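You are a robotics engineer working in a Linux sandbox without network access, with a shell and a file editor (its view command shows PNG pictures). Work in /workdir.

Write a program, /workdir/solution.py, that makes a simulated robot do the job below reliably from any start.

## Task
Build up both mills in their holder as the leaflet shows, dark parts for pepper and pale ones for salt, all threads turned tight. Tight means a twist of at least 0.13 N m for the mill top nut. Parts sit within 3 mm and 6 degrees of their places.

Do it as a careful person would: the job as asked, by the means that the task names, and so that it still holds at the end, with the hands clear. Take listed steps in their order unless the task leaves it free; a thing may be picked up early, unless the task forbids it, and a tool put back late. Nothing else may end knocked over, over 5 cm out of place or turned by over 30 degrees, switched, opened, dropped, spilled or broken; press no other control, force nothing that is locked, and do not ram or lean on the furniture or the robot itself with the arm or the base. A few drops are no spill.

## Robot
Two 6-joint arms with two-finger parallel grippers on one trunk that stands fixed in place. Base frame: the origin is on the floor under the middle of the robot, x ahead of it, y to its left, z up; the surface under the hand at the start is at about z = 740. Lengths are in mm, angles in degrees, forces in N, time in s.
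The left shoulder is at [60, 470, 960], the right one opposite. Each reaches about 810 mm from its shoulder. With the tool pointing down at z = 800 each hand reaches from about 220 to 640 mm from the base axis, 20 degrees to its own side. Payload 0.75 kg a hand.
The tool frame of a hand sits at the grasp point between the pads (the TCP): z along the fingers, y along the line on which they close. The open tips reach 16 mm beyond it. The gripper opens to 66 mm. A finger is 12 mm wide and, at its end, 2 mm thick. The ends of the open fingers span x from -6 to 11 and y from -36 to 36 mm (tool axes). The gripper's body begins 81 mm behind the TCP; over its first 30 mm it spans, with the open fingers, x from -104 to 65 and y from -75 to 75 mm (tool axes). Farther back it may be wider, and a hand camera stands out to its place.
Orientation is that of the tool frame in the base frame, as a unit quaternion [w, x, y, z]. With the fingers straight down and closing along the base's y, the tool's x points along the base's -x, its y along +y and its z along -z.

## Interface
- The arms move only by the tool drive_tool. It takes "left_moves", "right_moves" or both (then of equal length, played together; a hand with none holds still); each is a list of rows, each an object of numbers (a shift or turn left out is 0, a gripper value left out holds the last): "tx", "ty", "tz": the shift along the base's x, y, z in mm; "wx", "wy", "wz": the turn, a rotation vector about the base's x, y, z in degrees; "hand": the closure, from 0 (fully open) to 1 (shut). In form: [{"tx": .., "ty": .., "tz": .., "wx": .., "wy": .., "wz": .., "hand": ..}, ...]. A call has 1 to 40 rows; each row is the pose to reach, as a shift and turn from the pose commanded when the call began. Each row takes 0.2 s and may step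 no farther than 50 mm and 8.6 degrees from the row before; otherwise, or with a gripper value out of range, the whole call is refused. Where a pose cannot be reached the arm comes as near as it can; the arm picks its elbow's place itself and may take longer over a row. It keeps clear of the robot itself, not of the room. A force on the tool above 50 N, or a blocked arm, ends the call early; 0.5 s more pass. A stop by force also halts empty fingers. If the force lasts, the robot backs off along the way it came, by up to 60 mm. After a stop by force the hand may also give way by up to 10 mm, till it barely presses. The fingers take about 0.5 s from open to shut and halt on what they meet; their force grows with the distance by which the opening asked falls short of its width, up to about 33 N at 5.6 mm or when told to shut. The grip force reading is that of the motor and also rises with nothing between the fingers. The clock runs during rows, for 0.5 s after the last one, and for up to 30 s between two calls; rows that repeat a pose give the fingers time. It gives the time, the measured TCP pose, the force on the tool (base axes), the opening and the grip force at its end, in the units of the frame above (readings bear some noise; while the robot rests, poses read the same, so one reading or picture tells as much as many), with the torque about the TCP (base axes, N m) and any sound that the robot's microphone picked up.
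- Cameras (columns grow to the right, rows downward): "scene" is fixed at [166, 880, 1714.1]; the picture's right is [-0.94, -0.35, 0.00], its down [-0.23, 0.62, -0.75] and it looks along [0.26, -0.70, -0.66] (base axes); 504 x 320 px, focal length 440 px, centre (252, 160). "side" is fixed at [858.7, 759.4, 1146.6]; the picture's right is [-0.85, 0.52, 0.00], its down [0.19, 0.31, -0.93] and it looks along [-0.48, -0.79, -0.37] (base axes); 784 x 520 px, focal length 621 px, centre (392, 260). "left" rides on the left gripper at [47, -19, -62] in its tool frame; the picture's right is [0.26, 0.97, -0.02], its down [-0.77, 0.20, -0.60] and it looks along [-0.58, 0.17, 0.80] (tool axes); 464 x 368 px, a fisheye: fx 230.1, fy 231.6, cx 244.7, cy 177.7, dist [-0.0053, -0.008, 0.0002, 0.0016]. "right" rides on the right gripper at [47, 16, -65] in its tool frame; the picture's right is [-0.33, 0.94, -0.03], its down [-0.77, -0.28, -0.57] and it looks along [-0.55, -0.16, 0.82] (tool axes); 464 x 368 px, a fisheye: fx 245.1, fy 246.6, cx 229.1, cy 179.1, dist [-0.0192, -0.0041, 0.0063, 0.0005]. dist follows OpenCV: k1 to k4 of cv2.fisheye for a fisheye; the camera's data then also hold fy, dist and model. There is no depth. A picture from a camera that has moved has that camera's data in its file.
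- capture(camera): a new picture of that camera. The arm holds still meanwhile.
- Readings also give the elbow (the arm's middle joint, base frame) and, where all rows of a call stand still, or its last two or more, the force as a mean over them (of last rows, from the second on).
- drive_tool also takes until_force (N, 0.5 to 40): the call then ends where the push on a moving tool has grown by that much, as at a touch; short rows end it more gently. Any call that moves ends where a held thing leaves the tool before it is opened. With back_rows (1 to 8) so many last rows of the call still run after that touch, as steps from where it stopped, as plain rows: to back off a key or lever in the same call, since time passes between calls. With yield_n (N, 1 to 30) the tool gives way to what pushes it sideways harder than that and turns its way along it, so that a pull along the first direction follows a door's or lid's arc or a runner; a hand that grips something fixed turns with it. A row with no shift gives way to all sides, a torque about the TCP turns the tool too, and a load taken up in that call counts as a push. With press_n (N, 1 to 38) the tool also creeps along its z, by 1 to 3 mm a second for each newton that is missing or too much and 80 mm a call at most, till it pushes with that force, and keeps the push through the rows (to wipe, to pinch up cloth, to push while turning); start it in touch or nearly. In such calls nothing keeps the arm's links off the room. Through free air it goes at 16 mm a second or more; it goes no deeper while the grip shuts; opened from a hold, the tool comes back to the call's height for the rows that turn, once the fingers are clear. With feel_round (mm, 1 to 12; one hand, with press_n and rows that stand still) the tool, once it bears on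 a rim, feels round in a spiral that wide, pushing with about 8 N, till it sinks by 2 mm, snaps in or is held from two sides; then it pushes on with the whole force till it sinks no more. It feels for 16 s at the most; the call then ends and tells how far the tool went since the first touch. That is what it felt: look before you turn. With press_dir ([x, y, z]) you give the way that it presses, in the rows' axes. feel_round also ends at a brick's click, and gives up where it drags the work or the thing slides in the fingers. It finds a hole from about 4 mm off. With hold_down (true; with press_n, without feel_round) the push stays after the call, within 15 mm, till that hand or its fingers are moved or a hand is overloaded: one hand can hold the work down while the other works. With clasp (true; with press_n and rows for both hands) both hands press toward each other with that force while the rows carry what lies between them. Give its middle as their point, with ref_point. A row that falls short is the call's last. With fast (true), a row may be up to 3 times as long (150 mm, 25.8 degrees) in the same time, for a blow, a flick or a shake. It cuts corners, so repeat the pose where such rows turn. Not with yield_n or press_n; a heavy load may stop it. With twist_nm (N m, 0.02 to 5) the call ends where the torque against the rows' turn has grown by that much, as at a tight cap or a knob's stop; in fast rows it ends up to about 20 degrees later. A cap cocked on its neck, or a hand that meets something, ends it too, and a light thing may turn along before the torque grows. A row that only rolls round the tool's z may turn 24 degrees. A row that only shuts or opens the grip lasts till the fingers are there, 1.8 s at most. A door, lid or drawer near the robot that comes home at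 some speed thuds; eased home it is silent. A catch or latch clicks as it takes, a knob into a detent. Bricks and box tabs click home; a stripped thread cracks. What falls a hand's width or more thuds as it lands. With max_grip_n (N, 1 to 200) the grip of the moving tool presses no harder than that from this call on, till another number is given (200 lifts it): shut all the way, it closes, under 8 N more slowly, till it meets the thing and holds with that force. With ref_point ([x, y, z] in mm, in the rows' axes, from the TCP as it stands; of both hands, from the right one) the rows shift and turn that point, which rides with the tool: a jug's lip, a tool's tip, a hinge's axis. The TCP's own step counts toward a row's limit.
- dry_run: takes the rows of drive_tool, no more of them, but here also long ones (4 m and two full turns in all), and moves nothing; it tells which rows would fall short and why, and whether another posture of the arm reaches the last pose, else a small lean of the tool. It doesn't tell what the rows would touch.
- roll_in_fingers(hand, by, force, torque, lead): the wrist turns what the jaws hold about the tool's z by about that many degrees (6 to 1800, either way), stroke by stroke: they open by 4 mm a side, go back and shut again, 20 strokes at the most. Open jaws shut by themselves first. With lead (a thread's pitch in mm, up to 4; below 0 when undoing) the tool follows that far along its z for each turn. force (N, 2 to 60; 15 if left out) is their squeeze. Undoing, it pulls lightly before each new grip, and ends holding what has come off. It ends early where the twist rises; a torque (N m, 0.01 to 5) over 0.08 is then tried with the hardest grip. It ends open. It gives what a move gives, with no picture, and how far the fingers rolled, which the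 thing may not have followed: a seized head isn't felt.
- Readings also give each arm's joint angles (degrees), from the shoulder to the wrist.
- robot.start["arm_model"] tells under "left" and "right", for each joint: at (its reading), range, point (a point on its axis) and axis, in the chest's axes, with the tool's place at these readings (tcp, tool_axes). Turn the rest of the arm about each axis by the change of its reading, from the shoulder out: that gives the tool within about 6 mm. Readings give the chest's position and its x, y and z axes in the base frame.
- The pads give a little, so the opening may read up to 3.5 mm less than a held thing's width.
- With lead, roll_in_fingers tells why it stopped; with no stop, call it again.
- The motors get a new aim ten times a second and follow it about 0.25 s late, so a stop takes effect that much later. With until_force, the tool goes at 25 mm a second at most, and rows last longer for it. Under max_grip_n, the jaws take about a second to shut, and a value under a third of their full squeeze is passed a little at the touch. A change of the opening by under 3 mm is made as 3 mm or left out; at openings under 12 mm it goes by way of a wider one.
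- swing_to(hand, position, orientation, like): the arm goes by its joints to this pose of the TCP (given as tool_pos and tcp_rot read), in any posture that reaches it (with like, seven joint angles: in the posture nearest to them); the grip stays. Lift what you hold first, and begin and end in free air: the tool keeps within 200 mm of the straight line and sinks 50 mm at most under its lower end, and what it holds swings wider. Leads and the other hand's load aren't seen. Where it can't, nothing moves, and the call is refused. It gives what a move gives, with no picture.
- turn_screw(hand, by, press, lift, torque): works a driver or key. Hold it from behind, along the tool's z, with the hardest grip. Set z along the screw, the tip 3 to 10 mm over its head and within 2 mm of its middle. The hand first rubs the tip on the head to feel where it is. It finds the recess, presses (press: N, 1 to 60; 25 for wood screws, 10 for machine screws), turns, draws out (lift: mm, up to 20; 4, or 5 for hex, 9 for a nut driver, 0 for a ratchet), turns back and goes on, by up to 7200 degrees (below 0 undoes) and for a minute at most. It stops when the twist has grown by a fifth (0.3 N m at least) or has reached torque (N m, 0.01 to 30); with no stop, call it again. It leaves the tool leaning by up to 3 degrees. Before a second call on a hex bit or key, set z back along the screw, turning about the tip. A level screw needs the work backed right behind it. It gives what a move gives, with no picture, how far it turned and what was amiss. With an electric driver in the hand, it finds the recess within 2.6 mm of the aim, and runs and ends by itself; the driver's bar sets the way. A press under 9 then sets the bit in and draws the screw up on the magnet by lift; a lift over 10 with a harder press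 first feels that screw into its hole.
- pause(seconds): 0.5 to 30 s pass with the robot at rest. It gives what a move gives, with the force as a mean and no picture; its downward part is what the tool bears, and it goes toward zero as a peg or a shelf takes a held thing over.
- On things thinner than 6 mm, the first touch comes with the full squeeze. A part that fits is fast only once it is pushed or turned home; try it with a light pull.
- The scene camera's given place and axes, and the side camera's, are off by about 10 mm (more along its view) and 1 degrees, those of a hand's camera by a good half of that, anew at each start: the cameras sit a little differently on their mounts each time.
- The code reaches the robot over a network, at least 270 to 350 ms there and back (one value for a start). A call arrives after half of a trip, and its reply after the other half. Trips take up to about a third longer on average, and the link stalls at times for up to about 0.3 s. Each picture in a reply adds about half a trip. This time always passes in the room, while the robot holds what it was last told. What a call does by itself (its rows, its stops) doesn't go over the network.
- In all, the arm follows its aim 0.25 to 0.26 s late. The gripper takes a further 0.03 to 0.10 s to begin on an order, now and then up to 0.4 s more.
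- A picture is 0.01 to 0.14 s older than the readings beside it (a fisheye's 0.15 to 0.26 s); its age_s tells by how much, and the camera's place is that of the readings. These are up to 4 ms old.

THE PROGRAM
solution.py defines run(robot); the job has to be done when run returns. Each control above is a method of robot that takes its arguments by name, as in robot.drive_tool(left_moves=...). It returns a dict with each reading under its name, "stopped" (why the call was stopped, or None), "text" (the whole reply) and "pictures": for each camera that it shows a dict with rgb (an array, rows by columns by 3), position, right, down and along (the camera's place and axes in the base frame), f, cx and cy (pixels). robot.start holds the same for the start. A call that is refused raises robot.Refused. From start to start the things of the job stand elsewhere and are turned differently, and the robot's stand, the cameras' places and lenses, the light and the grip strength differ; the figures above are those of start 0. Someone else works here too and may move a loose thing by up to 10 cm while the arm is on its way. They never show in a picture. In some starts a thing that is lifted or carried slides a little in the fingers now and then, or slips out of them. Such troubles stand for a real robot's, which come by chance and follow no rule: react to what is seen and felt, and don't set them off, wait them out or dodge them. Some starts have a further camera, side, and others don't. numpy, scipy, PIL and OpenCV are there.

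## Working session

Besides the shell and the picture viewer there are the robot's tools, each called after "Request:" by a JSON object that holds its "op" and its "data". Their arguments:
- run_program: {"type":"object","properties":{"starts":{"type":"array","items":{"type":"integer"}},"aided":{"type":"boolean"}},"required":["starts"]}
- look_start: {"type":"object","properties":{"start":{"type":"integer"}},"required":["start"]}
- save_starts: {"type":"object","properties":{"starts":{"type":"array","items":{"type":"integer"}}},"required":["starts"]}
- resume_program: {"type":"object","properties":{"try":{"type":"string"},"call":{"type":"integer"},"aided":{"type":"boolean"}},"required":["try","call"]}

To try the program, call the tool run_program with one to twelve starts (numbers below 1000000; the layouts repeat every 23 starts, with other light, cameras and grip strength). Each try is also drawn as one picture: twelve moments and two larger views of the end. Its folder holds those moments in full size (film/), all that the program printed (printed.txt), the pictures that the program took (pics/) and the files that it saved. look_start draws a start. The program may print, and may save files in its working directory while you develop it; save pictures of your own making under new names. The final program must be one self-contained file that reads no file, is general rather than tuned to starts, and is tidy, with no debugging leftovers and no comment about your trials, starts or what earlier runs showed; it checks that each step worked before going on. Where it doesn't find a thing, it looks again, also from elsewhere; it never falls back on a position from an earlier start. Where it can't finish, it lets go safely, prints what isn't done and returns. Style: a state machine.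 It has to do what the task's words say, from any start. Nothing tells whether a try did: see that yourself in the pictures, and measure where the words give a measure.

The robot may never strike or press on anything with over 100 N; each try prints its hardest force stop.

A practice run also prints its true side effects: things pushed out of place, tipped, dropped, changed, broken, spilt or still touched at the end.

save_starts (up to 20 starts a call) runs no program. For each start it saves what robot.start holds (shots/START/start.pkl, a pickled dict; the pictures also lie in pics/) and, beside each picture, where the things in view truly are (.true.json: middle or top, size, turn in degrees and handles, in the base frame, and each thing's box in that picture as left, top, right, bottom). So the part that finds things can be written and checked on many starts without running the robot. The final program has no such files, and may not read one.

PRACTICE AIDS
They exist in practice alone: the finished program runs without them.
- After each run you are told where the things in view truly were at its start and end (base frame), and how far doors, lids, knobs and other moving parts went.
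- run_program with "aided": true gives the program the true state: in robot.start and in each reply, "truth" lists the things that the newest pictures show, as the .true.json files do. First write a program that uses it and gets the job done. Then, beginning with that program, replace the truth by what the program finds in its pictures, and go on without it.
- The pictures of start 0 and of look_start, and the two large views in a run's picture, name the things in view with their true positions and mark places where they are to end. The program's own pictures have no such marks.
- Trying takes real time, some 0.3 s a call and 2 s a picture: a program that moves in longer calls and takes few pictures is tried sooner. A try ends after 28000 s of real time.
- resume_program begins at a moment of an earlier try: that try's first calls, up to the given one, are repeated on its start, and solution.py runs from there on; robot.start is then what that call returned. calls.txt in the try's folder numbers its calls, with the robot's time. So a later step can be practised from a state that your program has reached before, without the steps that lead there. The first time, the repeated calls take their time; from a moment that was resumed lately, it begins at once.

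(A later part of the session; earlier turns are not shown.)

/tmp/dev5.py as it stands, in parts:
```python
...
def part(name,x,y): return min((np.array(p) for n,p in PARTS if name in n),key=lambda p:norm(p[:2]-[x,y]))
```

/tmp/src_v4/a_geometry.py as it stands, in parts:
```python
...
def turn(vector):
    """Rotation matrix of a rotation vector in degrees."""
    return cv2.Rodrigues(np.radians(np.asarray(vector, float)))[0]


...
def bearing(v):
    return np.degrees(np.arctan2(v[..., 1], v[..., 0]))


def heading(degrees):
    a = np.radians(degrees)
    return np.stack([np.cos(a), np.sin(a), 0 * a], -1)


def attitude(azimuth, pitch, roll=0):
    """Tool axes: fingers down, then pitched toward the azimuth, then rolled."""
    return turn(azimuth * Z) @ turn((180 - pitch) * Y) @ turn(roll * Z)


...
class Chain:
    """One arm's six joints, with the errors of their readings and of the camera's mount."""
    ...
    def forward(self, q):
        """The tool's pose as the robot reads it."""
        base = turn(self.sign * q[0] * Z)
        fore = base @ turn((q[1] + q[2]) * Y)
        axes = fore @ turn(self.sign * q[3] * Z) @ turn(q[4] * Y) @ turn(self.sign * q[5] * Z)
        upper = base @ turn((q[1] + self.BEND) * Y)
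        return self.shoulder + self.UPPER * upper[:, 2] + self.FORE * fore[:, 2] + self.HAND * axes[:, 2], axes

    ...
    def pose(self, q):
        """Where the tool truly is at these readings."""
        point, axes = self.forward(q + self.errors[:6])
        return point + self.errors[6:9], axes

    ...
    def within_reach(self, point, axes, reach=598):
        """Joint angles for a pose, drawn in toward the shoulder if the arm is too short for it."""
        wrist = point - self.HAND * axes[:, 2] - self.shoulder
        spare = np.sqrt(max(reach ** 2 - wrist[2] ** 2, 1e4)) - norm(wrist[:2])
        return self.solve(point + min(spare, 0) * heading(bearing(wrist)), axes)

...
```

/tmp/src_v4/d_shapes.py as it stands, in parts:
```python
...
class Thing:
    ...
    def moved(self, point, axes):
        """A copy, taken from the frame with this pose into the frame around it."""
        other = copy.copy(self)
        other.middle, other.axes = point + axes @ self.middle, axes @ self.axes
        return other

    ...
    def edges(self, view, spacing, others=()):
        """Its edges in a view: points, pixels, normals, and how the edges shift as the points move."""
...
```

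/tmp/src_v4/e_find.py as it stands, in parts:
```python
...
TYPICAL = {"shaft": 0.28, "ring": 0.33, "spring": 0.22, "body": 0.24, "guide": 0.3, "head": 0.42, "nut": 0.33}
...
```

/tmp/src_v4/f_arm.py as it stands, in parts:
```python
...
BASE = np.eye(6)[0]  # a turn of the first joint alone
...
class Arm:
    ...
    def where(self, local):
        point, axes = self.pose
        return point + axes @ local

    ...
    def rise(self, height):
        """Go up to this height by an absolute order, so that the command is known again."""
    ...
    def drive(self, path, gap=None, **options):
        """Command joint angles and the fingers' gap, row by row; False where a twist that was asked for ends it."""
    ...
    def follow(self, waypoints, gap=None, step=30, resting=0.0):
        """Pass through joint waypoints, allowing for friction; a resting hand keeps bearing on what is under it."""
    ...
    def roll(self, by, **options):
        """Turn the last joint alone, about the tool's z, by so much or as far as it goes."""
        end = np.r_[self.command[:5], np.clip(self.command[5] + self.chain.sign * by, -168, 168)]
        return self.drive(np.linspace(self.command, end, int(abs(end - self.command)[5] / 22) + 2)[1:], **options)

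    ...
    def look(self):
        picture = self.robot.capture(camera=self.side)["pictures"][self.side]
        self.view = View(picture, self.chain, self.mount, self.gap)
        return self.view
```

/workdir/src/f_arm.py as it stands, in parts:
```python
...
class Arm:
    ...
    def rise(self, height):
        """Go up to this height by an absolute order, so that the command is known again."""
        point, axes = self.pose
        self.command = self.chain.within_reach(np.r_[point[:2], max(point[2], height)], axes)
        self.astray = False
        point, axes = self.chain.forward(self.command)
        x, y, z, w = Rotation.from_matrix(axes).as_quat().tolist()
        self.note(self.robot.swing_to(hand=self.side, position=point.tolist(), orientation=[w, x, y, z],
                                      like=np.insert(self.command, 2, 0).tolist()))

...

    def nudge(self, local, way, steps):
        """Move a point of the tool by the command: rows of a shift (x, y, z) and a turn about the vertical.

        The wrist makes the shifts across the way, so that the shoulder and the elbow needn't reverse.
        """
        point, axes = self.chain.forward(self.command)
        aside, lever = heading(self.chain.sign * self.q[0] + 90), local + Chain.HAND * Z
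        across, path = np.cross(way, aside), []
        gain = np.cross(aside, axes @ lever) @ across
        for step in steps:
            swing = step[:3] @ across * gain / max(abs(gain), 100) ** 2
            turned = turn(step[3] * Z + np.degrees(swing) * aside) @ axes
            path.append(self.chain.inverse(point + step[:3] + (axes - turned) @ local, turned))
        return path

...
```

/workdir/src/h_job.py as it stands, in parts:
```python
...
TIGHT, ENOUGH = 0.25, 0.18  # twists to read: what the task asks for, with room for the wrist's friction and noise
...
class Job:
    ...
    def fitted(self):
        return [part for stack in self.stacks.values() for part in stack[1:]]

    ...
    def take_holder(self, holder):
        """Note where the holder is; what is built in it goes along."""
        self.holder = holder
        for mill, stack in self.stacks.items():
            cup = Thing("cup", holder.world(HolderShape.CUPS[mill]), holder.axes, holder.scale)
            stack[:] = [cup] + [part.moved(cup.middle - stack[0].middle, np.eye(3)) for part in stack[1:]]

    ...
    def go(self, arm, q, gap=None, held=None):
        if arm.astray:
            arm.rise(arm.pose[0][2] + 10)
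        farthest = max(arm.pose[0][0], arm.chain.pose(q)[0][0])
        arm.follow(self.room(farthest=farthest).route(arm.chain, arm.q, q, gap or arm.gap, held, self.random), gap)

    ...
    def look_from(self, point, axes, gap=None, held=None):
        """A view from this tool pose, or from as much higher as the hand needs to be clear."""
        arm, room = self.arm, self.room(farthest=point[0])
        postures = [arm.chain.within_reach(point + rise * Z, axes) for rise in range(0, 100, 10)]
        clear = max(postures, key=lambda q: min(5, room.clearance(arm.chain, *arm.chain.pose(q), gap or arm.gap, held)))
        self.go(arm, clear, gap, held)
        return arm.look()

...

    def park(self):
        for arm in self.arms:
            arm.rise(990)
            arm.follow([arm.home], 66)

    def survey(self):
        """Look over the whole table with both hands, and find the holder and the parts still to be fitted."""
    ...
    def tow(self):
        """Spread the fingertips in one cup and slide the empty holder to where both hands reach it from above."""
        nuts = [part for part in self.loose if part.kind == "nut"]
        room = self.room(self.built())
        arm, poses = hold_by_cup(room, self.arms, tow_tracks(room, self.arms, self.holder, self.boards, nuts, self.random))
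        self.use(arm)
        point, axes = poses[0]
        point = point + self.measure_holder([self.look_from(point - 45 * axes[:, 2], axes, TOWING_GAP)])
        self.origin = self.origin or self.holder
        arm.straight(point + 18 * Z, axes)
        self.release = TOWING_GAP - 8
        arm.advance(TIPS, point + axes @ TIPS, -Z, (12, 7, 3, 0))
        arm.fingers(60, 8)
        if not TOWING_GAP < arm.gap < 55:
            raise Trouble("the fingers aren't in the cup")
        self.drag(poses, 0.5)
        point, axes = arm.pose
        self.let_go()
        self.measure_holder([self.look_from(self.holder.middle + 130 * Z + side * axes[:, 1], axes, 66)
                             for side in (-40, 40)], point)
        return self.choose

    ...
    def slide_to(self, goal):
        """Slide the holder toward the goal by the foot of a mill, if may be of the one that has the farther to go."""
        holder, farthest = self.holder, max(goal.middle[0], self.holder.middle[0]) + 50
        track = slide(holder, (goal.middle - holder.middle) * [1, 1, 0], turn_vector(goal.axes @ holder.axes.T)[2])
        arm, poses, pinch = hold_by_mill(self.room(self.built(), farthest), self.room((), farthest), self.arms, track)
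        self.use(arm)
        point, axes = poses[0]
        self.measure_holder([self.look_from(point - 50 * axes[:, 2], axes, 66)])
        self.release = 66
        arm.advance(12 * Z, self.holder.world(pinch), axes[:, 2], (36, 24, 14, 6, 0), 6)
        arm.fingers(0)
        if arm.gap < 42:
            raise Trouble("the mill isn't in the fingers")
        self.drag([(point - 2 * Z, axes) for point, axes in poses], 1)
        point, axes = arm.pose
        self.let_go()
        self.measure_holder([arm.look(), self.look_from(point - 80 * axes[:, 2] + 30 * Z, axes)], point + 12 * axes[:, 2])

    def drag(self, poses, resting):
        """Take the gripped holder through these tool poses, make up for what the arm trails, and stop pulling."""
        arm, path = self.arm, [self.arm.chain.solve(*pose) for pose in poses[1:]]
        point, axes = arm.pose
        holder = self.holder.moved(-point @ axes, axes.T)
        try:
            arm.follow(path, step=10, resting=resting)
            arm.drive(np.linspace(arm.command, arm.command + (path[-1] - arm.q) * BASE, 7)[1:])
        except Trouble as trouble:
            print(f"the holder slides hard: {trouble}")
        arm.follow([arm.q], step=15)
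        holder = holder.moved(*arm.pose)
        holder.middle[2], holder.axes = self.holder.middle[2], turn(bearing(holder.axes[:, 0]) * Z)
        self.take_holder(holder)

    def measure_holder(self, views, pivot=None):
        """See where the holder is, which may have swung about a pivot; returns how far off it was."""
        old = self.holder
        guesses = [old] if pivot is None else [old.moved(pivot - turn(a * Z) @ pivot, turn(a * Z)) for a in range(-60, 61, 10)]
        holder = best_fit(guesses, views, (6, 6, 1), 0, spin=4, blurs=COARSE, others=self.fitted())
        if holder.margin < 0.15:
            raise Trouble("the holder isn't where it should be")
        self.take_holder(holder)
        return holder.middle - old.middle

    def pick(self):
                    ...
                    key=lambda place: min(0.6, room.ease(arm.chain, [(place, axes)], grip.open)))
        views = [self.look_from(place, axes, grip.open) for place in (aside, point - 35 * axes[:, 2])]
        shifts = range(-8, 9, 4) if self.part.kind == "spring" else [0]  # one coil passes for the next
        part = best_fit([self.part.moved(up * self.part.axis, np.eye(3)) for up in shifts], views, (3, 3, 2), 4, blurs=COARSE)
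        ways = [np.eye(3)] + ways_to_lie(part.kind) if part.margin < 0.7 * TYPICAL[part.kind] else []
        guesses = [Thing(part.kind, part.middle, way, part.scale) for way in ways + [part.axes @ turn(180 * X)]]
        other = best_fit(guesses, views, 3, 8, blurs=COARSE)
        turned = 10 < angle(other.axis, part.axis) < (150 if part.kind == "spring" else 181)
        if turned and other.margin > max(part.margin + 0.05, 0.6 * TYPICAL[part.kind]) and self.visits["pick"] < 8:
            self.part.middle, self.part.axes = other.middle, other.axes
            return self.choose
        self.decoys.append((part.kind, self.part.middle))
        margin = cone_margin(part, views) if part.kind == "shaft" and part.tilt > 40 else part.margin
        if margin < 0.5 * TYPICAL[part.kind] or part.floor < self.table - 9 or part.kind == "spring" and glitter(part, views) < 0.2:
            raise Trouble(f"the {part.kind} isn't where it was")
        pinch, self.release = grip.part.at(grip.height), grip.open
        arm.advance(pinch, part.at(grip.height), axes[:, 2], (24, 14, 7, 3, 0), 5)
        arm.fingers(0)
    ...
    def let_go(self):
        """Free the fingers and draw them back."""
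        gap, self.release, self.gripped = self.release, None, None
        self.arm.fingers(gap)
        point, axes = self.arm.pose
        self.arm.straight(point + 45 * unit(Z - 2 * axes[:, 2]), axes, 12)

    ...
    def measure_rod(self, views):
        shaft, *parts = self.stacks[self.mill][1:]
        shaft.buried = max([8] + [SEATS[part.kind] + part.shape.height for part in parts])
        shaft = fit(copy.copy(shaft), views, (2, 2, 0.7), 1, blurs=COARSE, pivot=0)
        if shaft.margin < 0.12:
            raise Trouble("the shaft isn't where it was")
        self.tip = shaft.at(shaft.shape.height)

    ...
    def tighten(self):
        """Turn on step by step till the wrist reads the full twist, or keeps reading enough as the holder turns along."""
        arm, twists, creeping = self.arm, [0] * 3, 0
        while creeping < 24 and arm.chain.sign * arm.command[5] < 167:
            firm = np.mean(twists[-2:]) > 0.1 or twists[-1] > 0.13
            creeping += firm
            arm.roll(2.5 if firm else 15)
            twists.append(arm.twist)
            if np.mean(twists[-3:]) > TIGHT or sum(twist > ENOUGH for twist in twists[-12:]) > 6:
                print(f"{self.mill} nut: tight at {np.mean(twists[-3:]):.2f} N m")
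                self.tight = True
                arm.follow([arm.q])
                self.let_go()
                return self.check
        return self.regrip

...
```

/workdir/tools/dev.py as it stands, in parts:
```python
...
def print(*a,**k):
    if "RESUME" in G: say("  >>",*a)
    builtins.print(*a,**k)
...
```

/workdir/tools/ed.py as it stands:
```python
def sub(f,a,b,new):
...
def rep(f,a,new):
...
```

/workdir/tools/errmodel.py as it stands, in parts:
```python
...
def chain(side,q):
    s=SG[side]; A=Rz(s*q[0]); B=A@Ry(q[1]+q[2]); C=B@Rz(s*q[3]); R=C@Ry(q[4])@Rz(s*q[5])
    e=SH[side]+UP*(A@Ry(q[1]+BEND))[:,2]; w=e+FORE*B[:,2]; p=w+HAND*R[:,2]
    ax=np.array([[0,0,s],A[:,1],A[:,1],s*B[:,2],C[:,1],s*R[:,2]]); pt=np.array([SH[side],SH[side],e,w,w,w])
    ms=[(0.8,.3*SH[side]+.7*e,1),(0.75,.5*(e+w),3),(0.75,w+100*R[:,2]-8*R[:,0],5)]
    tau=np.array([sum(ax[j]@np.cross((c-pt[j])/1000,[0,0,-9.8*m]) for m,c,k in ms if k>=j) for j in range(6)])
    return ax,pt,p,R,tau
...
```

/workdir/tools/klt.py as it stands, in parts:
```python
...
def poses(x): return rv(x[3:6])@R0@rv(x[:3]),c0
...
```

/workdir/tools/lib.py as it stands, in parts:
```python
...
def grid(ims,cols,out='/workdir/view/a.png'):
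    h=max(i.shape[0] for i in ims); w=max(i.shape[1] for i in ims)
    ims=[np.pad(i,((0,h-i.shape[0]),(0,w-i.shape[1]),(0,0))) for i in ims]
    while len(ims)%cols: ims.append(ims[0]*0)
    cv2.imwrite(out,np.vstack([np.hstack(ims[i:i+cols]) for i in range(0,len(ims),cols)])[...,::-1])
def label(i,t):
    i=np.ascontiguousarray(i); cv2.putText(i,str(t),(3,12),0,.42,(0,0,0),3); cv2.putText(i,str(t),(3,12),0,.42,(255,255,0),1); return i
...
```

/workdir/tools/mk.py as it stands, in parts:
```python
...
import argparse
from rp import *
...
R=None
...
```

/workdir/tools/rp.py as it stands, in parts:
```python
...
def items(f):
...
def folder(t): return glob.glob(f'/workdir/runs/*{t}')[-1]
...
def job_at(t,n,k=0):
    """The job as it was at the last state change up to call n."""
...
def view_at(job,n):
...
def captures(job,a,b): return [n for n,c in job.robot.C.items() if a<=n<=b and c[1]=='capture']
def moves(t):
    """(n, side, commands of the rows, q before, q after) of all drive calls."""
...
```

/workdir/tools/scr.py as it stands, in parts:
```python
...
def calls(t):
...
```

View /workdir/runs/035_start17/film.png

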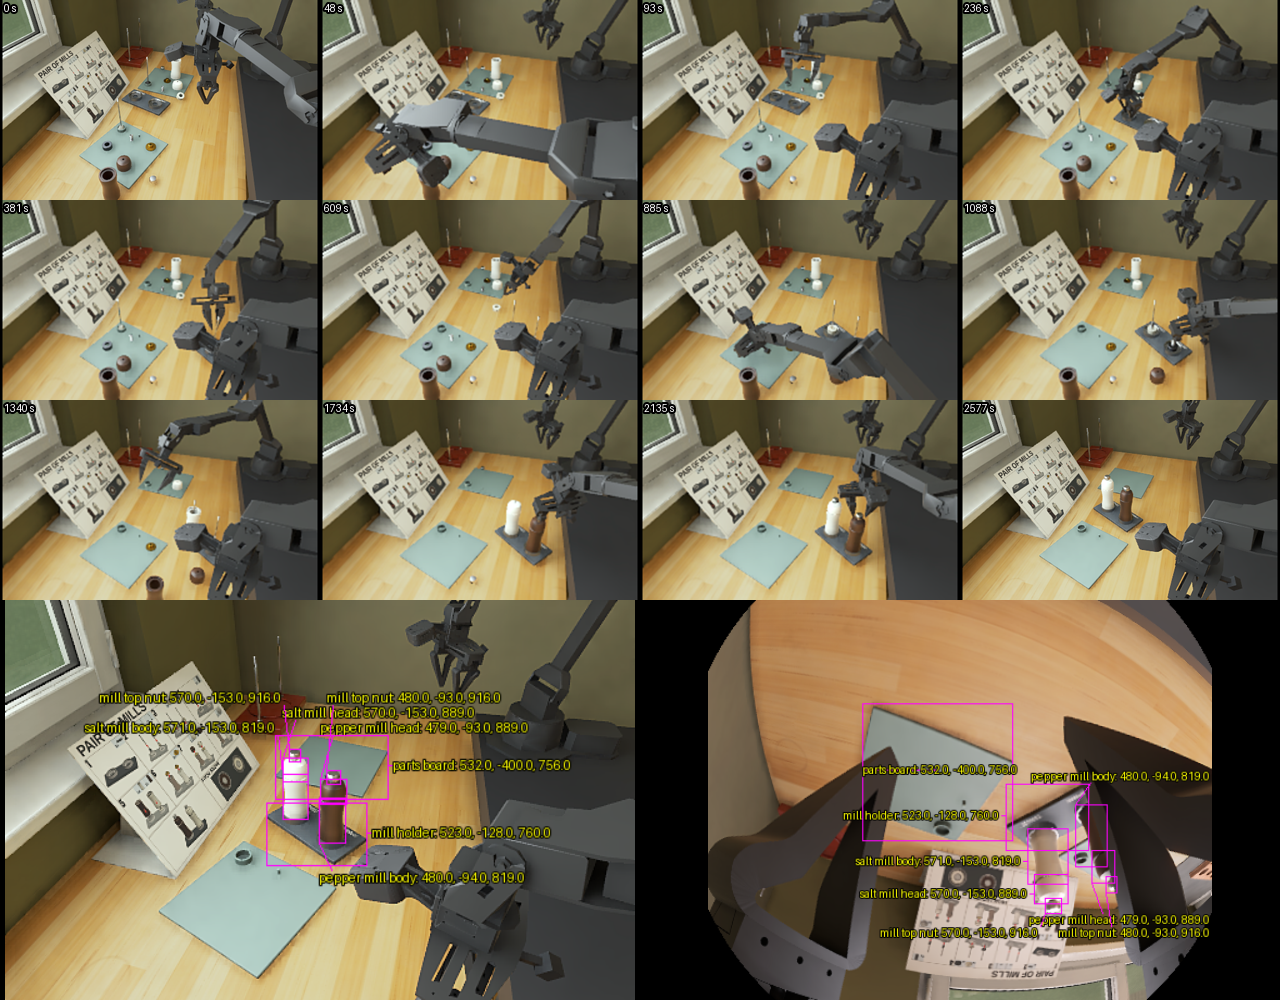

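```bash
cd /workdir; tools/py <<'E'
job,st=job_at('035_start11',455)
a=job.arms[0]; print(a.q,a.pose[0],a.pose[1]); p,A=a.pose; print(a.chain.within_reach(np.r_[p[:2],990],A))
E
tools/lg 035_start11 330 432 "fit|adv|held|rod|mill |feel|check " | tail -22; echo; tools/lg 035_start17 195 212;  tools/lg 035_start17 345 360; tools/lg 035_start17 628 670
```

```text
[  47.    59.3   45.2    5.9  105.5 -151.3] [368.9 109.1 816.7] [[ 0.8 -0.3 -0.4]
 [-0.2 -0.9  0.3]
 [-0.5 -0.2 -0.8]]
[  47.    50.4   29.1    7.5  130.3 -148. ]
337 lower 5
339 lift 5
341 aim 5 gap 10.5
345 thread 5
356 lower 5
 coils 0.76
371 choose 6
371 pick 6 right pepper body pepper [445.2 -490.5 794.] pitch 10 h 86 
376 pick body [448.4 -486. 794.9] mv [3.2 4.5 0.9] tilt 0.2 m 0.33 tf [4.6 0. 0.1] tilt 0
382 lift 6
384 aim 6 gap 46.5
389 thread 6
400 lower 6
425 choose 7
425 pick 7 left salt body salt [677.7 127.2 794.6] pitch 42 h 86 
432 pick body [677.2 127.7 795.7] mv [-0.5 0.5 1.1] tilt 1.4 m 0.30 tf [4.8 -0.7 -0.7] tilt 0
432 choose 7
432 rearrange 7
432 pick 7 left salt body salt [677. 127.8 795.3] pitch 120 h 14 aside
437 pick body [676.2 126. 795.6] mv [-0.8 -1.8 0.3] tilt 179.3 m 0.26 tf [5.8 1. -0.6] tilt 0

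196 choose 2
196 pick 2 right salt ring salt [449.4 -272.3 759.5] pitch 30 h 9 
201 pick ring [449.4 -273.6 761.] mv [0. -1.3 1.5] tilt 19.1 m 0.40 tf [-6.4 0.6 -2.] tilt 22
 adv 206 True (7.4 -0.7 23.8) (5.3 -0.4 15.5) (1.8 -0.4 5.8) (0.7 -0.1 2.8) (-0.3 0.4 0.5)
207 lift 2
209 held ring [3.7 1.1 12.1] mv [-0.7 1.1 0.2] tilt 22.5 m 0.49 tf [-5.7 -0. -1.3] tilt 23
209 aim 2 gap 33.6
 ! 210 {} stopped in row 11 (right hand): the held thing left the tool
 >> aim: stopped in row 11 (right hand): the held thing left the tool
210 recover 2
212 start 2
347 choose 3
347 pick 3 left pepper ring pepper [667.8 93.6 760.1] pitch 42 h 9 
352 pick ring [667.3 94.9 761.9] mv [-0.5 1.2 1.7] tilt 0.9 m 0.51 tf [-5.3 -2.9 -0.9] tilt 0
 adv 357 True (-14.5 5.8 20.1) (-8.7 5.1 9.7) (-3.7 1.9 4.6) (-1.8 1.0 2.5) (-0.1 0.0 -0.8)
358 lift 3
 ! 359 {} stopped in row 5 (left hand): the held thing left the tool
 >> lift: stopped in row 5 (left hand): the held thing left the tool
359 recover 3
638 lift 7
640 held body [3.4 0.5 8.6] mv [0.1 0.5 -0.5] tilt 0.5 m 0.47 tf [-5.5 -1.8 -1.2] tilt 0
640 aim 7 gap 48.3
645 held body [3.3 0.5 8.5] mv [0. 0.5 -0.5] tilt 0.5 m 0.27 tf [-7.2 -0.6 -1.9] tilt 1
645 mill cup [291.9 30.6 768.6] mv [-0.7 0.6 0.] tilt 0.0 m 0.28 
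645 rod shaft [292.4 29.9 839.4] mv [0.3 -1. -0.] tilt 0.2 m 0.11 tf [-6.4 -0.9 -0.4] tilt 0 dyaw -0
 >> aim: the shaft isn't where it was
645 recover 7
645 lift 7
647 held body [3.3 0.5 8.6] mv [0. 0.5 -0.4] tilt 0.4 m 0.27 tf [-7.1 -0.6 -1.8] tilt 1
647 put_aside 7 gap 48.3
650 held body [3.3 0.5 8.6] mv [-0.1 0.5 -0.4] tilt 0.1 m 0.33 tf [-6.9 -1.2 -1.3] tilt 1
 adv 655 False (0.4 0.4 5.9) (0.3 0.9 1.7) (0.2 0.5 0.7) (0.7 0.2 0.6)
657 choose 7
657 pick 7 left pepper body pepper [451.4 265.8 798.6] pitch 10 h 86 
661 pick body [450. 266.8 798.8] mv [-1.4 1. 0.2] tilt 0.5 m 0.37 tf [-6. -1.8 -1.8] tilt 0
 adv 666 True (-1.9 4.1 24.3) (-0.4 2.6 14.8) (-0.7 1.2 6.2) (-0.1 1.2 3.0) (-0.4 -0.3 0.6)
667 lift 7
 >> lift: the body isn't in the fingers
669 recover 7
```

```bash
cd /workdir; for s in 23 6; do for n in $(grep -E "^   ! .*left the tool" runs/035_start$s/dev.txt | awk '{print $2}'); do tools/lg 035_start$s $((n-16)) $n | tail -6; echo; done; done; tools/lg 035_start14 60 100
```

```text
468 pick guide [500.2 308.3 746.7] mv [-0.6 -0.7 1.] tilt 0.9 m 0.37 tf [-3.2 0.7 1.3] tilt 0
 adv 473 True (0.2 -10.3 23.4) (0.3 -4.5 13.5) (0.1 -3.5 7.1) (0.5 -0.8 3.2) (-0.4 -0.0 1.4)
474 lift 8
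 ! 475 {} stopped in row 5 (left hand): the held thing left the tool
 >> lift: stopped in row 5 (left hand): the held thing left the tool
475 recover 8

646 pick head [532.8 -422. 761.8] mv [0.1 0.2 0.9] tilt 1.1 m 0.50 tf [-0.8 1. 2.2] tilt 0
 adv 651 True (3.8 -5.9 25.7) (-0.3 -1.3 13.3) (-1.1 -1.1 6.8) (0.9 -0.4 3.6) (0.9 -0.2 1.0)
652 lift 10
 ! 653 {} stopped in row 5 (right hand): the held thing left the tool
 >> lift: stopped in row 5 (right hand): the held thing left the tool
653 recover 10

411 pick body [645.8 -205.7 802.4] mv [0.5 0.5 0.9] tilt 0.8 m 0.37 tf [0.2 -0.3 2.6] tilt 0
 adv 416 True (-6.1 -2.4 23.8) (-5.9 -1.8 12.7) (-3.4 -0.4 7.0) (-0.7 0.8 2.7) (-0.3 0.4 0.1)
417 lift 7
 ! 418 {} stopped in row 6 (right hand): the held thing left the tool
 >> lift: stopped in row 6 (right hand): the held thing left the tool
418 recover 7

66 choose 0
 loose spring(533,181):1.84 bodyp(623,264):1.61 headp(431,275):1.52 guide(492,146):1.19 guide(580,187):1.17 bodys(690,-296):1.16 spring(582,-257):1.15 shafts(631,-238):1.01 heads(517,-215):0.90 shaftp(625,132):0.87 rings(502,-326)
66 tow 0
69 holder holder [519.7 -30.9 742.2] mv [-0.7 1.9 -0.7] tilt 0.0 m 0.36 tf [-0.7 -3.1 16.8] tilt 0 dyaw -1
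 adv 74 False (1.0 1.3 12.2) (2.3 2.1 9.0) (-1.1 1.2 3.2) (-0.8 1.6 3.3)
85 holder holder [339.9 2.9 743.3] mv [34.4 28. 1.1] tilt 0.0 m 0.12 tf [5.1 -1.9 15.7] tilt 0 dyaw -0
 >> tow: the holder isn't where it should be
85 recover 0
85 start 0
89 survey 0
```

```bash
cd /workdir; python3 - <<'E'
import glob,re,collections
D=collections.defaultdict(list)
for f in sorted(glob.glob('runs/03[0-5]*/dev.txt')):
    L=open(f).read().split('\n')
    for a,b in zip(L,L[1:]):
        m=[re.match(r'\s+fit (\d+) pick (\w+) .*tilt ([\d.]+) m (-?[\d.]+).*tilt (\d+)',x) for x in (a,b)]
        if m[0] and m[1] and m[0][1]==m[1][1]:
            D[m[0][2]].append((round(float(m[1][4])-float(m[0][4]),2),f[5:-8],m[0][1],m[0][3],m[1][3],m[0][4],'true',m[0][5]))
for k,v in D.items():
    v.sort(reverse=True); print(k,len(v),'median',v[len(v)//2][0])
    for x in v[:7]:
        if x[0]>-0.02: print('  ',*x)
print([ (x[0],x[1],x[3]) for x in D['body'] if int(x[-1])>40])
E
```

```text
shaft 40 median -0.07
   0.08 031_start9 430 88.6 90.2 0.22 true 103
   0.05 031_start9 436 89.0 91.4 0.20 true 103
   0.02 031_start9 442 92.8 90.5 0.24 true 103
   0.01 031_start9 185 1.5 179.3 0.29 true 0
   0.01 031_start9 165 1.5 177.9 0.28 true 0
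   -0.01 031_start9 144 0.2 178.7 0.33 true 0
ring 34 median -0.21
body 41 median -0.13
   0.06 035_start11 432 1.4 179.2 0.30 true 0
   0.04 035_start11 437 179.3 0.8 0.26 true 0
guide 28 median -0.08
   0.03 035_start5 480 0.6 172.3 0.36 true 0
head 31 median -0.34
   0.05 031_start6 598 1.8 78.7 0.02 true 0
nut 33 median -0.14
   0.16 032_start13 1120 0.7 36.1 0.06 true 0
   0.04 031_start6 1268 27.1 24.8 0.19 true 90
spring 16 median 0.0
   0.02 035_start12 308 2.9 176.4 0.28 true 0
   0.01 035_start6 261 1.8 175.2 0.23 true 0
   0.01 035_start23 308 2.7 176.4 0.31 true 0
   0.01 035_start11 313 5.4 174.0 0.31 true 0
   0.01 035_start11 265 2.9 176.8 0.28 true 0
   0.0 035_start9 261 4.3 174.9 0.24 true 0
   0.0 035_start6 309 2.4 177.5 0.23 true 0
[(-0.09, '032_start10', '90.9'), (-0.09, '032_start10', '91.5'), (-0.12, '032_start8', '91.3'), (-0.12, '032_start13', '89.9'), (-0.13, '032_start7', '91.4'), (-0.13, '032_start13', '71.6'), (-0.19, '032_start8', '91.8')]
```

```bash
cd /workdir; grep -H "measure_rod" runs/03[0-5]*/dev.txt | sed -E 's/runs.//; s/.dev.txt: *fit//; s/measure_rod shaft//' | awk '{for(i=1;i<=NF;i++) if($i=="m") print $(i+1),$0}' | sort -n | head -12 | tr -s ' ' | cut -c1-170; grep -h "measure_rod" runs/035*/dev.txt | awk '{for(i=1;i<=NF;i++) if($i=="m") print $(i+1)}' | sort -n | tr '\n' ' '; cat tools/stats.py | head -30
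```

```text
0.00 032_start10 516 [354.7 -33.3 828.5] moved [-0. 0. 0.] tilt 0.7 m 0.00 true-fit [-0.7 -2.7 -0.5] tilt 0 dyaw 0
0.00 032_start13 518 [264.6 -24.5 835. ] moved [ 0. -0. 0.] tilt 1.2 m 0.00 true-fit [-0.6 1.5 -2. ] tilt 0 dyaw 1
0.00 032_start7 501 [372.7 -30.6 828.7] moved [0. 0. 0.] tilt 0.3 m 0.00 true-fit [ 2.3 1.6 -0.7] tilt 0 dyaw 1
0.03 032_start23 861 [272.7 -8.2 826.5] moved [ 0.9 0.4 -0. ] tilt 0.7 m 0.03 true-fit [-3.7 -0.8 1.5] tilt 0 dyaw -30
0.03 032_start9 520 [279.9 10.4 837.6] moved [-1.3 0.3 0. ] tilt 0.6 m 0.03 true-fit [ 65.1 -18.4 -55.6] tilt 89 dyaw -18
0.04 031_start6 945 [245. 17.4 837.8] moved [-1.8 0. 0. ] tilt 0.7 m 0.04 true-fit [101. 34.6 0.2] tilt 0 dyaw -21
0.04 032_start23 832 [272.4 -8.2 826.5] moved [ 0.5 0.3 -0.1] tilt 0.6 m 0.04 true-fit [-3.4 -0.8 1.5] tilt 0 dyaw -30
0.11 031_start6 854 [283.5 -30.9 835.7] moved [-1.7 0.6 -0.1] tilt 0.7 m 0.11 true-fit [ -8.5 -17.1 13.3] tilt 9 dyaw -0
0.11 035_start17 645 [292.4 29.9 839.4] moved [ 0.3 -1. -0. ] tilt 0.2 m 0.11 true-fit [-6.4 -0.9 -0.4] tilt 0 dyaw -0
0.13 035_start14 859 [396.8 -12.6 832.9] moved [0.3 0.3 0. ] tilt 0.4 m 0.13 true-fit [-0.8 0.6 1.1] tilt 0 dyaw 1
0.13 035_start17 754 [292.2 29.8 839.2] moved [-0. -0.8 -0.1] tilt 0.7 m 0.13 true-fit [-6.2 -0.8 -0.2] tilt 0 dyaw -0
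0.16 030_start1 375 [287.5 -30.9 836.9] moved [ 0.5 0.6 -0. ] tilt 0.3 m 0.16 true-fit [4.5 0.9 0.1] tilt 0 dyaw -1
0.11 0.13 0.13 0.16 0.16 0.17 0.17 0.18 0.18 0.19 0.21 0.21 0.21 0.22 0.23 0.24 0.24 0.24 0.24 0.25 0.25 0.26 0.26 0.26 0.26 0.27 0.27 0.28 0.28 0.28 0.28 0.28 0.29 0.29 0.29 0.30 0.30 0.30 0.31 0.31 0.31 0.31 0.31 0.31 0.32 0.32 0.32 0.33 0.33 0.33 0.33 0.33 0.33 0.34 0.34 0.35 0.35 0.35 0.36 0.36 0.36 0.37 0.37 0.37 0.38 0.38 0.38 0.40 0.40 0.40 0.40 0.41 0.41 0.42 0.42 0.43 0.43 0.44 0.45 0.46 0.46 0.48 0.49 0.49 0.50 0.51 0.52 0.52 0.52 0.56 0.60 # margins and errors of the fits in the development logs: stats.py pattern...
import re,sys,glob,collections,numpy as np
D=collections.defaultdict(list)
for p in sys.argv[1:]:
  for f in glob.glob(f'/workdir/runs/{p}*/dev.txt'):
    last=None
    for l in open(f):
        m=re.match(r'\s+fit (\d+) (\w+) (\w+) \[.*?\] moved \[(.*?)\] tilt (\S+) m (\S+)(?: true-fit \[(.*?)\])?',l)
        if m:
            k=m[2],m[3]; second=last==(m[1],)+k; last=(m[1],)+k
            D[k+('2' if second else '',)].append((float(m[6]),np.linalg.norm(np.fromstring(m[4],sep=' ')),np.linalg.norm(np.fromstring(m[7] or '0',sep=' ')),f.split('/')[-2]+':'+m[1]))
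for k in sorted(D):
    ok=sorted(x for x in D[k] if x[2]<12); bad=[x for x in D[k] if x[2]>=12]
    if ok and not k[2]: print(*k,len(ok),'margin',*[x[0] for x in ok[:3]],ok[0][3],'med',ok[len(ok)//2][0],'moved max %.1f'%max(x[1] for x in ok),'FAR '*bool(bad),*[f'{x[0]}@{x[3]}' for x in sorted(bad)[::-1][:4]])
```

```bash
cd /workdir; tools/py <<'E'
ims=[]
for t,a,b,at in(('035_start14',75,85,160),('035_start5',882,891,891),('035_start17',1442,1449,1449)):
    job,_=job_at(t,at)
    for n in captures(job,a,b):
        v=view_at(job,n); im=v.rgb.copy()
        for u in job.holder.edges(v,3,job.fitted())[1]: cv2.circle(im,tuple(u.astype(int)),1,(0,255,0),-1)
        ims.append(label(im,f'{t} {n}'))
grid(ims[::2]+ims[1::2],3)
E
```

```text
(no output)
```

View /workdir/view/a.png

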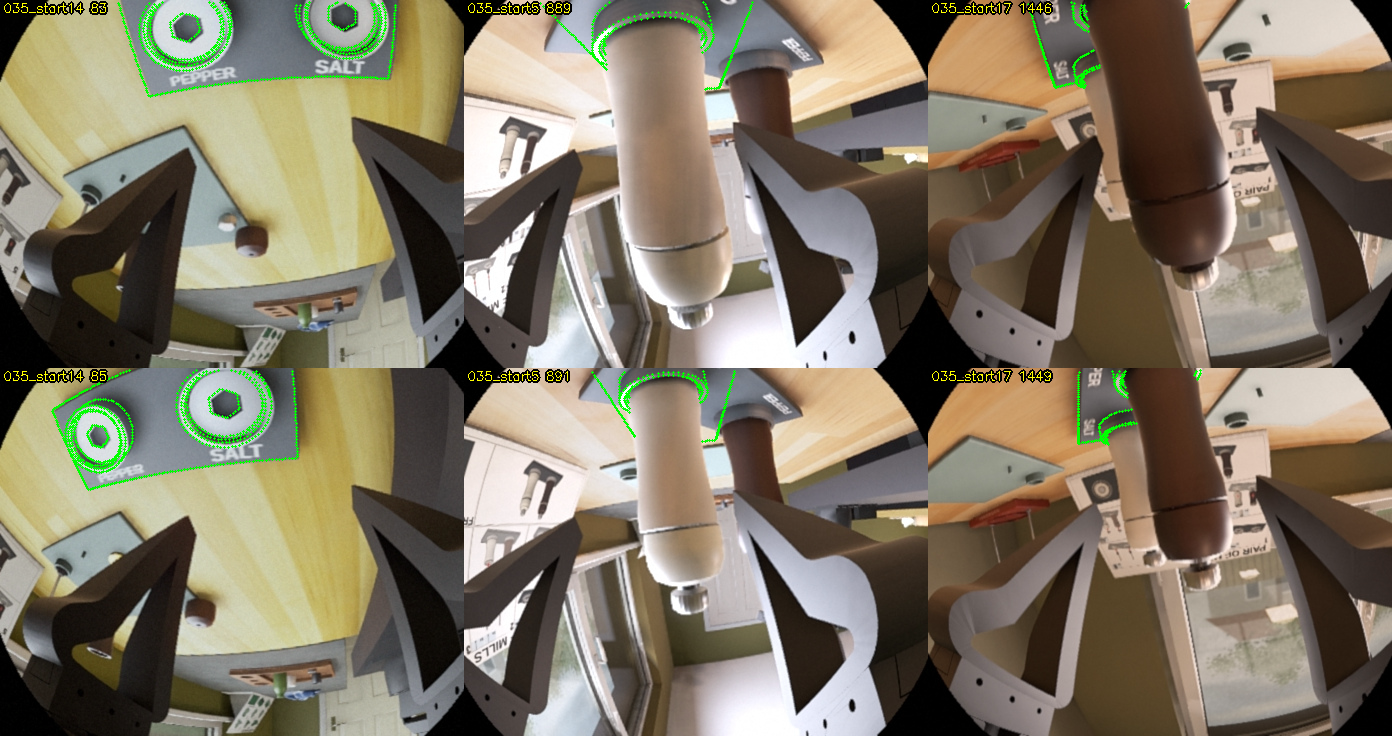

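```bash
cd /workdir/tools; cat ed.py; python3 - <<'E'
from ed import *
rep('h_job','arm.roll(2.5 if firm else 15)','arm.roll(2.5 if firm else 9)')
rep('h_job','if np.mean(twists[-3:]) > TIGHT or sum(twist > ENOUGH for twist in twists[-12:]) > 6:','if np.mean(twists[-2:]) > TIGHT or sum(twist > ENOUGH for twist in twists[-12:]) > 6:')
rep('h_job','tight at {np.mean(twists[-3:]):.2f} N m','tight, the wrist read {max(twists):.2f} N m')
rep('h_job','if shaft.margin < 0.12:','if shaft.margin < 0.08:')
rep('h_job','''        if turned and other.margin > max(part.margin + 0.05, 0.6 * TYPICAL[part.kind]) and self.visits["pick"] < 8:
''','''        needed = max(part.margin + 0.05 + (other.tilt - part.tilt) / 3000, 0.6 * TYPICAL[part.kind])
        if turned and other.margin > needed and self.visits["pick"] < 8:
''')
rep('h_job','''        self.drag(poses, 0.5)
        point, axes = arm.pose
        self.let_go()
        self.measure_holder([self.look_from(self.holder.middle + 130 * Z + side * axes[:, 1], axes, 66)
                             for side in (-40, 40)], point)
''','''        self.drag(poses, 0.5)
''')
rep('h_job','''for point, axes in poses], 1)
        point, axes = arm.pose
        self.let_go()
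        self.measure_holder([arm.look(), self.look_from(point - 80 * axes[:, 2] + 30 * Z, axes)], point + 12 * axes[:, 2])
''','''for point, axes in poses], 1)
''')
sub('h_job','    def drag(self','    def measure_holder','''    def drag(self, poses, resting):
        """Take the gripped holder through these tool poses, let go of it and see from above where it has got to."""
        arm = self.arm
        point, axes = arm.pose
        holder = self.holder.moved(-point @ axes, axes.T)
        try:
            arm.haul(poses, resting)
        except Trouble as trouble:
            print(f"the holder slides hard: {trouble}")
        arm.follow([arm.q], step=15)
        holder, pivot = holder.moved(*arm.pose), arm.where(12 * Z)
        holder.middle[2], holder.axes = self.holder.middle[2], turn(bearing(holder.axes[:, 0]) * Z)
        self.take_holder(holder)
        self.let_go()
        axes = attitude(bearing(holder.middle - arm.chain.shoulder), 0)
        self.measure_holder([self.look_from(holder.middle + axes @ [50, side, -210], axes, 66) for side in (-50, 50)], pivot)

''')
rep('f_arm','''    def nudge(self''','''    def haul(self, poses, resting):
        """Drag a load through tool poses. The first joint is weak: where it trails, the others rock the load loose."""
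        for point, axes in poses[1:]:
            out = 22 * heading(bearing(point - self.chain.shoulder))
            rocking = [self.chain.within_reach(point + way * out, axes, 604) for way in (1, -1, 0)]
            self.follow(rocking[-1:], step=10, resting=resting)
            for _ in range(4):
                if abs(self.command - self.q)[0] > 5:
                    self.follow(rocking, step=10, resting=resting)
        self.drive(np.linspace(self.command, self.command + (self.command - self.q) * BASE, 7)[1:])

    def nudge(self''')
rep('f_arm','''        self.command = self.chain.within_reach(np.r_[point[:2], max(point[2], height)], axes)
''','''        self.command = np.minimum(self.chain.within_reach(np.r_[point[:2], max(point[2], height)], axes), Chain.HIGH + 2)
''')
rep('h_job','''        for arm in self.arms:
            arm.rise(990)
''','''        for arm in self.arms:
            if self.boards is not None and self.visits["recover"] % 2 == 0 and arm.pose[0][2] < 950:
                self.go(arm, arm.home)
            arm.rise(990)
''')
rep('h_job','''    def park(self):
''','''    def park(self):
        """Take the hands home: by a planned way or straight up first, in turns as long as there is trouble."""
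''')
E
python3 mk.py -r 035_start17 1343 -s 'count>12'
```

```text
def sub(f,a,b,new):
    f='/workdir/src/'+f+'.py'*('.' not in f); s=open(f).read(); assert s.count(a)==1,(a,s.count(a)); i=s.index(a); j=s.index(b,i+1) if b else len(s); open(f,'w').write(s[:i]+new+s[j:])
def rep(f,a,new):
    f='/workdir/src/'+f+'.py'*('.' not in f); s=open(f).read(); assert s.count(a)==1,(a,s.count(a)); open(f,'w').write(s.replace(a,new))
resume (1343, 'choose')
```

Request:
{"op": "resume_program", "data": {"try": "035_start17", "call": 1343, "aided": true}}

```text
start 17: the program ran to its end; ended at 2653 s after 206 calls; force stops 0; side effects: none; picture: runs/036_start17/film.png
truly, at the start (base frame, mm): mill holder middle [595.0, -204.0, 760.0], turned -20.0 degrees; pepper grinder shaft middle [620.0, -345.0, 832.0], turned -131.0 degrees; pepper grinder ring middle [662.0, 93.0, 761.0], turned -143.0 degrees; mill spring middle [586.0, 41.0, 767.0], turned -119.0 degrees; pepper mill body middle [580.0, 263.0, 797.0], turned 86.0 degrees; shaft guide middle [507.0, 60.0, 762.0], turned 99.0 degrees; pepper mill head middle [575.0, 160.0, 771.0], turned 74.0 degrees; salt grinder shaft middle [642.0, -5.0, 832.0], turned -146.0 degrees; salt grinder ring middle [443.0, -273.0, 759.0], turned -124.0 degrees; mill spring middle [536.0, -304.0, 767.0], turned -62.0 degrees; salt mill body middle [494.0, -450.0, 805.0], turned -169.0 degrees; shaft guide middle [530.0, -399.0, 762.0], turned 84.0 degrees; salt mill head middle [470.0, -351.0, 771.0], turned 118.0 degrees; mill top nut middle [467.0, 192.0, 755.0], turned 91.0 degrees; mill top nut middle [578.0, -517.0, 762.0], turned -93.0 degrees; parts board middle [532.0, -400.0, 756.0], turned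 -100.0 degrees
truly, at the end (base frame, mm): mill holder middle [539.0, -165.0, 760.0], turned -37.0 degrees; pepper grinder shaft middle [580.0, -124.0, 780.0], turned 149.0 degrees; pepper grinder ring middle [535.0, -172.0, 792.0], turned 121.0 degrees; mill spring middle [588.0, -115.0, 776.0], turned -75.0 degrees; pepper mill body middle [564.0, -141.0, 786.0], turned -59.0 degrees; shaft guide middle [603.0, -99.0, 773.0], turned 147.0 degrees; pepper mill head middle [614.0, -88.0, 770.0], turned -133.0 degrees; salt grinder shaft middle [585.0, -194.0, 839.0], turned -95.0 degrees; salt grinder ring middle [586.0, -194.0, 775.0], turned -92.0 degrees; mill spring middle [585.0, -193.0, 796.0], turned -9.0 degrees; salt mill body middle [586.0, -194.0, 819.0], turned -173.0 degrees; shaft guide middle [585.0, -194.0, 873.0], turned 68.0 degrees; salt mill head middle [585.0, -194.0, 889.0], turned 140.0 degrees; mill top nut middle [632.0, -68.0, 765.0], turned 128.0 degrees; mill top nut middle [585.0, -194.0, 916.0], turned -63.0 degrees; parts board middle [532.0, -400.0, 756.0], turned -100.0 degrees
the holder slides hard: stopped in row 6 (right hand): the arm was blocked; the commanded pose is now the measured one
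put_back: the mill isn't in the fingers
the pepper mill has come apart
choose: a shaft isn't to be seen
choose: a shaft isn't to be seen
dev stop recover 7
```

```bash
cd /workdir; tools/lg 036_start17 0 2000; tools/py <<'E'
t='036_start17'
C={c[0]:c for c in items(folder(t)+'/calls.pkl')}
for n,side,cs,q0,q1 in moves(t):
    ch=Chain(side); r=C[n][3]
    if r[side+'_finger_gap']<55: print(n,len(cs)-1,ch.forward(q1)[0].round(),'%.1f'%(cs[-1]-q1)[0],r[side+'_finger_gap'],end=' | ')
E
```

```text
1343 choose 14
1343 put_back 14
1348 holder holder [327.9 -8.2 747.3] mv [-1.3 0.9 1.] tilt 0.0 m 0.26 tf [-3.9 -1.8 12.7] tilt 0 dyaw 0
 adv 1353 True (-8.0 -27.7 21.4) (-7.6 -19.1 13.2) (-3.9 -11.1 7.5) (-1.2 -5.0 2.9) (-0.2 -0.2 -0.0)
1375 holder holder [530.3 -128.4 746.8] mv [-31.8 -28.6 -0.5] tilt 0.0 m 0.36 tf [-4.3 -0.6 13.2] tilt 0 dyaw 0
1375 put_back 14
1378 holder holder [532.7 -127.9 746.3] mv [2.4 0.6 -0.5] tilt 0.0 m 0.33 tf [-6.7 -1.1 13.7] tilt 0 dyaw 0
 adv 1383 True (-29.1 11.0 18.7) (-19.1 7.1 13.1) (-10.5 3.3 7.0) (-5.7 1.9 3.3) (-0.6 0.6 -0.3)
 ! 1397 {} stopped in row 6 (right hand): the arm was blocked
 >> the holder slides hard: stopped in row 6 (right hand): the arm was blocked
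1406 holder holder [544.4 -163.7 745.8] mv [8. 31. -0.5] tilt 0.0 m 0.23 tf [-5.4 -1.3 14.2] tilt 0 dyaw 0
1406 put_back 14
1409 holder holder [545.2 -163.3 746.8] mv [0.8 0.4 1.] tilt 0.0 m 0.30 tf [-6.2 -1.7 13.2] tilt 0 dyaw 0
 adv 1414 True (-24.4 17.6 20.7) (-16.0 11.9 15.3) (-11.0 6.0 6.5) (-5.0 1.0 2.3) (-1.2 -2.2 -1.9)
 >> put_back: the mill isn't in the fingers
1415 recover 14
1417 start 14
1421 survey 14
1483 survey shaft [505.3 -126.5 839.3] mv [0.7 0.2 0.8] tilt 0.8 m 0.04 tf [74.7 2.5 -59.3] tilt 100 dyaw 10
1483 survey body [505.5 -129.8 817.6] mv [1.1 -3.1 -1.8] tilt 3.1 m 0.02 tf [58.5 -11.2 -31.6] tilt 100
1483 survey head [504.1 -128.4 888.4] mv [-0.3 -1.3 -0.8] tilt 2.7 m 0.01 tf [80.9 -65.6 0.6] tilt 0
 >> the pepper mill has come apart
1483 survey shaft [593.4 -191.7 838.] mv [1.6 0. -0.5] tilt 2.8 m 0.06 tf [-8.4 -2.3 1.] tilt 0 dyaw 6
1483 survey body [592.6 -192.2 818.1] mv [1.1 -0.4 -1.] tilt 0.8 m 0.09 tf [-6.6 -1.8 0.9] tilt 0
1483 survey head [590.6 -193.6 890.1] mv [-1.1 -1.2 1.2] tilt 3.1 m 0.16 tf [-5.6 -0.4 -1.1] tilt 0
1483 choose 7
 loose bodyp(570,-140)L101:0.73 nut(758,-18)L120:0.48 holder 0.23
 >> choose: a shaft isn't to be seen
1483 recover 7
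1483 start 7
1487 survey 7
1549 survey shaft [591. -192.6 839.2] mv [-0.9 -1. 0.9] tilt 1.3 m 0.05 tf [-6. -1.4 -0.2] tilt 0 dyaw 6
1549 survey body [592.8 -192.1 818.3] mv [1.3 -0.4 -0.7] tilt 0.3 m 0.10 tf [-6.8 -1.9 0.7] tilt 0
1549 survey head [591.2 -193.8 889.6] mv [-0.6 -1.5 0.8] tilt 1.8 m 0.18 tf [-6.2 -0.2 -0.6] tilt 0
1549 choose 7
 loose bodyp(570,-140)L100:0.70 nut(764,-69)L37:0.51 holder 0.23
 >> choose: a shaft isn't to be seen
1549 recover 7
1354 2 [372. -48. 814.] 0.1 48.5 | 1355 5 [374. -48. 814.] -3.1 48.3 | 1356 5 [374. -45. 813.] -6.5 47.5 | 1357 12 [405. -70. 813.] -2.4 47.2 | 1358 5 [417. -70. 812.] -4.9 47.5 | 1359 5 [439. -79. 812.] -5.8 47.5 | 1360 12 [ 461. -103.  812.] -2.3 47.5 | 1361 5 [ 474. -101.  812.] -4.8 47.5 | 1362 5 [ 496. -107.  811.] -6.0 47.5 | 1363 12 [ 517. -133.  811.] -2.7 47.2 | 1364 5 [ 531. -132.  811.] -4.7 47.5 | 1365 5 [ 555. -137.  811.] -5.9 47.5 | 1366 12 [ 574. -165.  810.] -2.6 47.2 | 1367 6 [ 574. -165.  810.] -5.3 47.2 | 1368 5 [ 574. -166.  811.] 0.1 47.2 | 1384 2 [488. -94. 810.] -0.1 47.5 | 1385 3 [487. -96. 810.] -0.7 47.5 | 1386 3 [487. -97. 810.] -1.7 47.5 | 1387 3 [487. -97. 810.] -2.7 47.5 | 1388 3 [488. -98. 811.] -3.7 47.2 | 1389 3 [488. -99. 811.] -4.7 47.2 | 1390 3 [489. -99. 811.] -5.7 47.2 | 1391 12 [ 497. -127.  810.] -3.5 47.5 | 1392 3 [ 499. -127.  809.] -4.6 47.9 | 1393 3 [ 502. -127.  808.] -5.4 47.7 | 1394 12 [ 513. -147.  804.] -2.9 45.8 | 1395 3 [ 520. -148.  804.] -3.5 45.6 | 1396 3 [ 523. -150.  804.] -4.3 45.6 | 1397 6 [ 529. -161.  804.] -7.1 45.6 | 1398 3 [ 523. -150.  805.] -8.3 45.6 | 1415 2 [ 496. -131.  809.] -0.1 0.0 | 
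```

```bash
cd /workdir; ls runs | tail -3; grep -n "def haul" -A12 src/f_arm.py; tools/py <<'E'
ims=[]
job,_=job_at('036_start17',1375)
for n in captures(job,1343,1410):
    v=view_at(job,n); T={t['name']:t for t in v.truth}
    print(n,[(k[:9],T[k]['centre'],T[k]['yaw'],T[k].get('tilt')) for k in T if 'holder' in k or 'body' in k])
    ims.append(label(v.rgb[::-1,::-1].copy(),n))
grid([cv2.resize(i,None,fx=.75,fy=.75) for i in ims],4)
E
```

```text
035_start6
035_start9
036_start17
89:    def haul(self, poses, resting):
90-        """Drag a load through tool poses. The first joint is weak: where it trails, the others rock the load loose."""
91-        for point, axes in poses[1:]:
92-            out = 22 * heading(bearing(point - self.chain.shoulder))
93-            rocking = [self.chain.within_reach(point + way * out, axes, 604) for way in (1, -1, 0)]
94-            self.follow(rocking[-1:], step=10, resting=resting)
95-            for _ in range(4):
96-                if abs(self.command - self.q)[0] > 5:
97-                    self.follow(rocking, step=10, resting=resting)
98-        self.drive(np.linspace(self.command, self.command + (self.command - self.q) * BASE, 7)[1:])
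99-
100-    def nudge(self, local, way, steps):
101-        """Move a point of the tool by the command: rows of a shift (x, y, z) and a turn about the vertical.
1348 [('mill hold', [324.0, -10.0, 760.0], -41.0, 0), ('pepper mi', [286.0, 30.0, 819.0], -47.0, 0), ('salt mill', [368.0, -42.0, 819.0], 171.0, 0)]
1373 [('mill hold', [526.0, -129.0, 760.0], -41.0, 0), ('pepper mi', [488.0, -89.0, 819.0], -48.0, 0), ('salt mill', [571.0, -161.0, 819.0], 179.0, 0)]
1375 [('mill hold', [526.0, -129.0, 760.0], -41.0, 0), ('pepper mi', [488.0, -89.0, 819.0], -48.0, 0), ('salt mill', [571.0, -161.0, 819.0], 179.0, 0)]
1378 [('mill hold', [526.0, -129.0, 760.0], -41.0, 0), ('pepper mi', [488.0, -89.0, 819.0], -48.0, 0), ('salt mill', [571.0, -161.0, 819.0], 179.0, 0)]
1404 [('mill hold', [539.0, -165.0, 760.0], -37.0, 0), ('pepper mi', [535.0, -128.0, 796.0], -84.0, 109), ('salt mill', [586.0, -194.0, 819.0], -173.0, 0)]
1406 [('mill hold', [539.0, -165.0, 760.0], -37.0, 0), ('pepper mi', [535.0, -128.0, 796.0], -84.0, 109), ('salt mill', [586.0, -194.0, 819.0], -173.0, 0)]
1409 [('mill hold', [539.0, -165.0, 760.0], -37.0, 0), ('pepper mi', [535.0, -128.0, 796.0], -84.0, 109), ('salt mill', [586.0, -194.0, 819.0], -173.0, 0)]
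```

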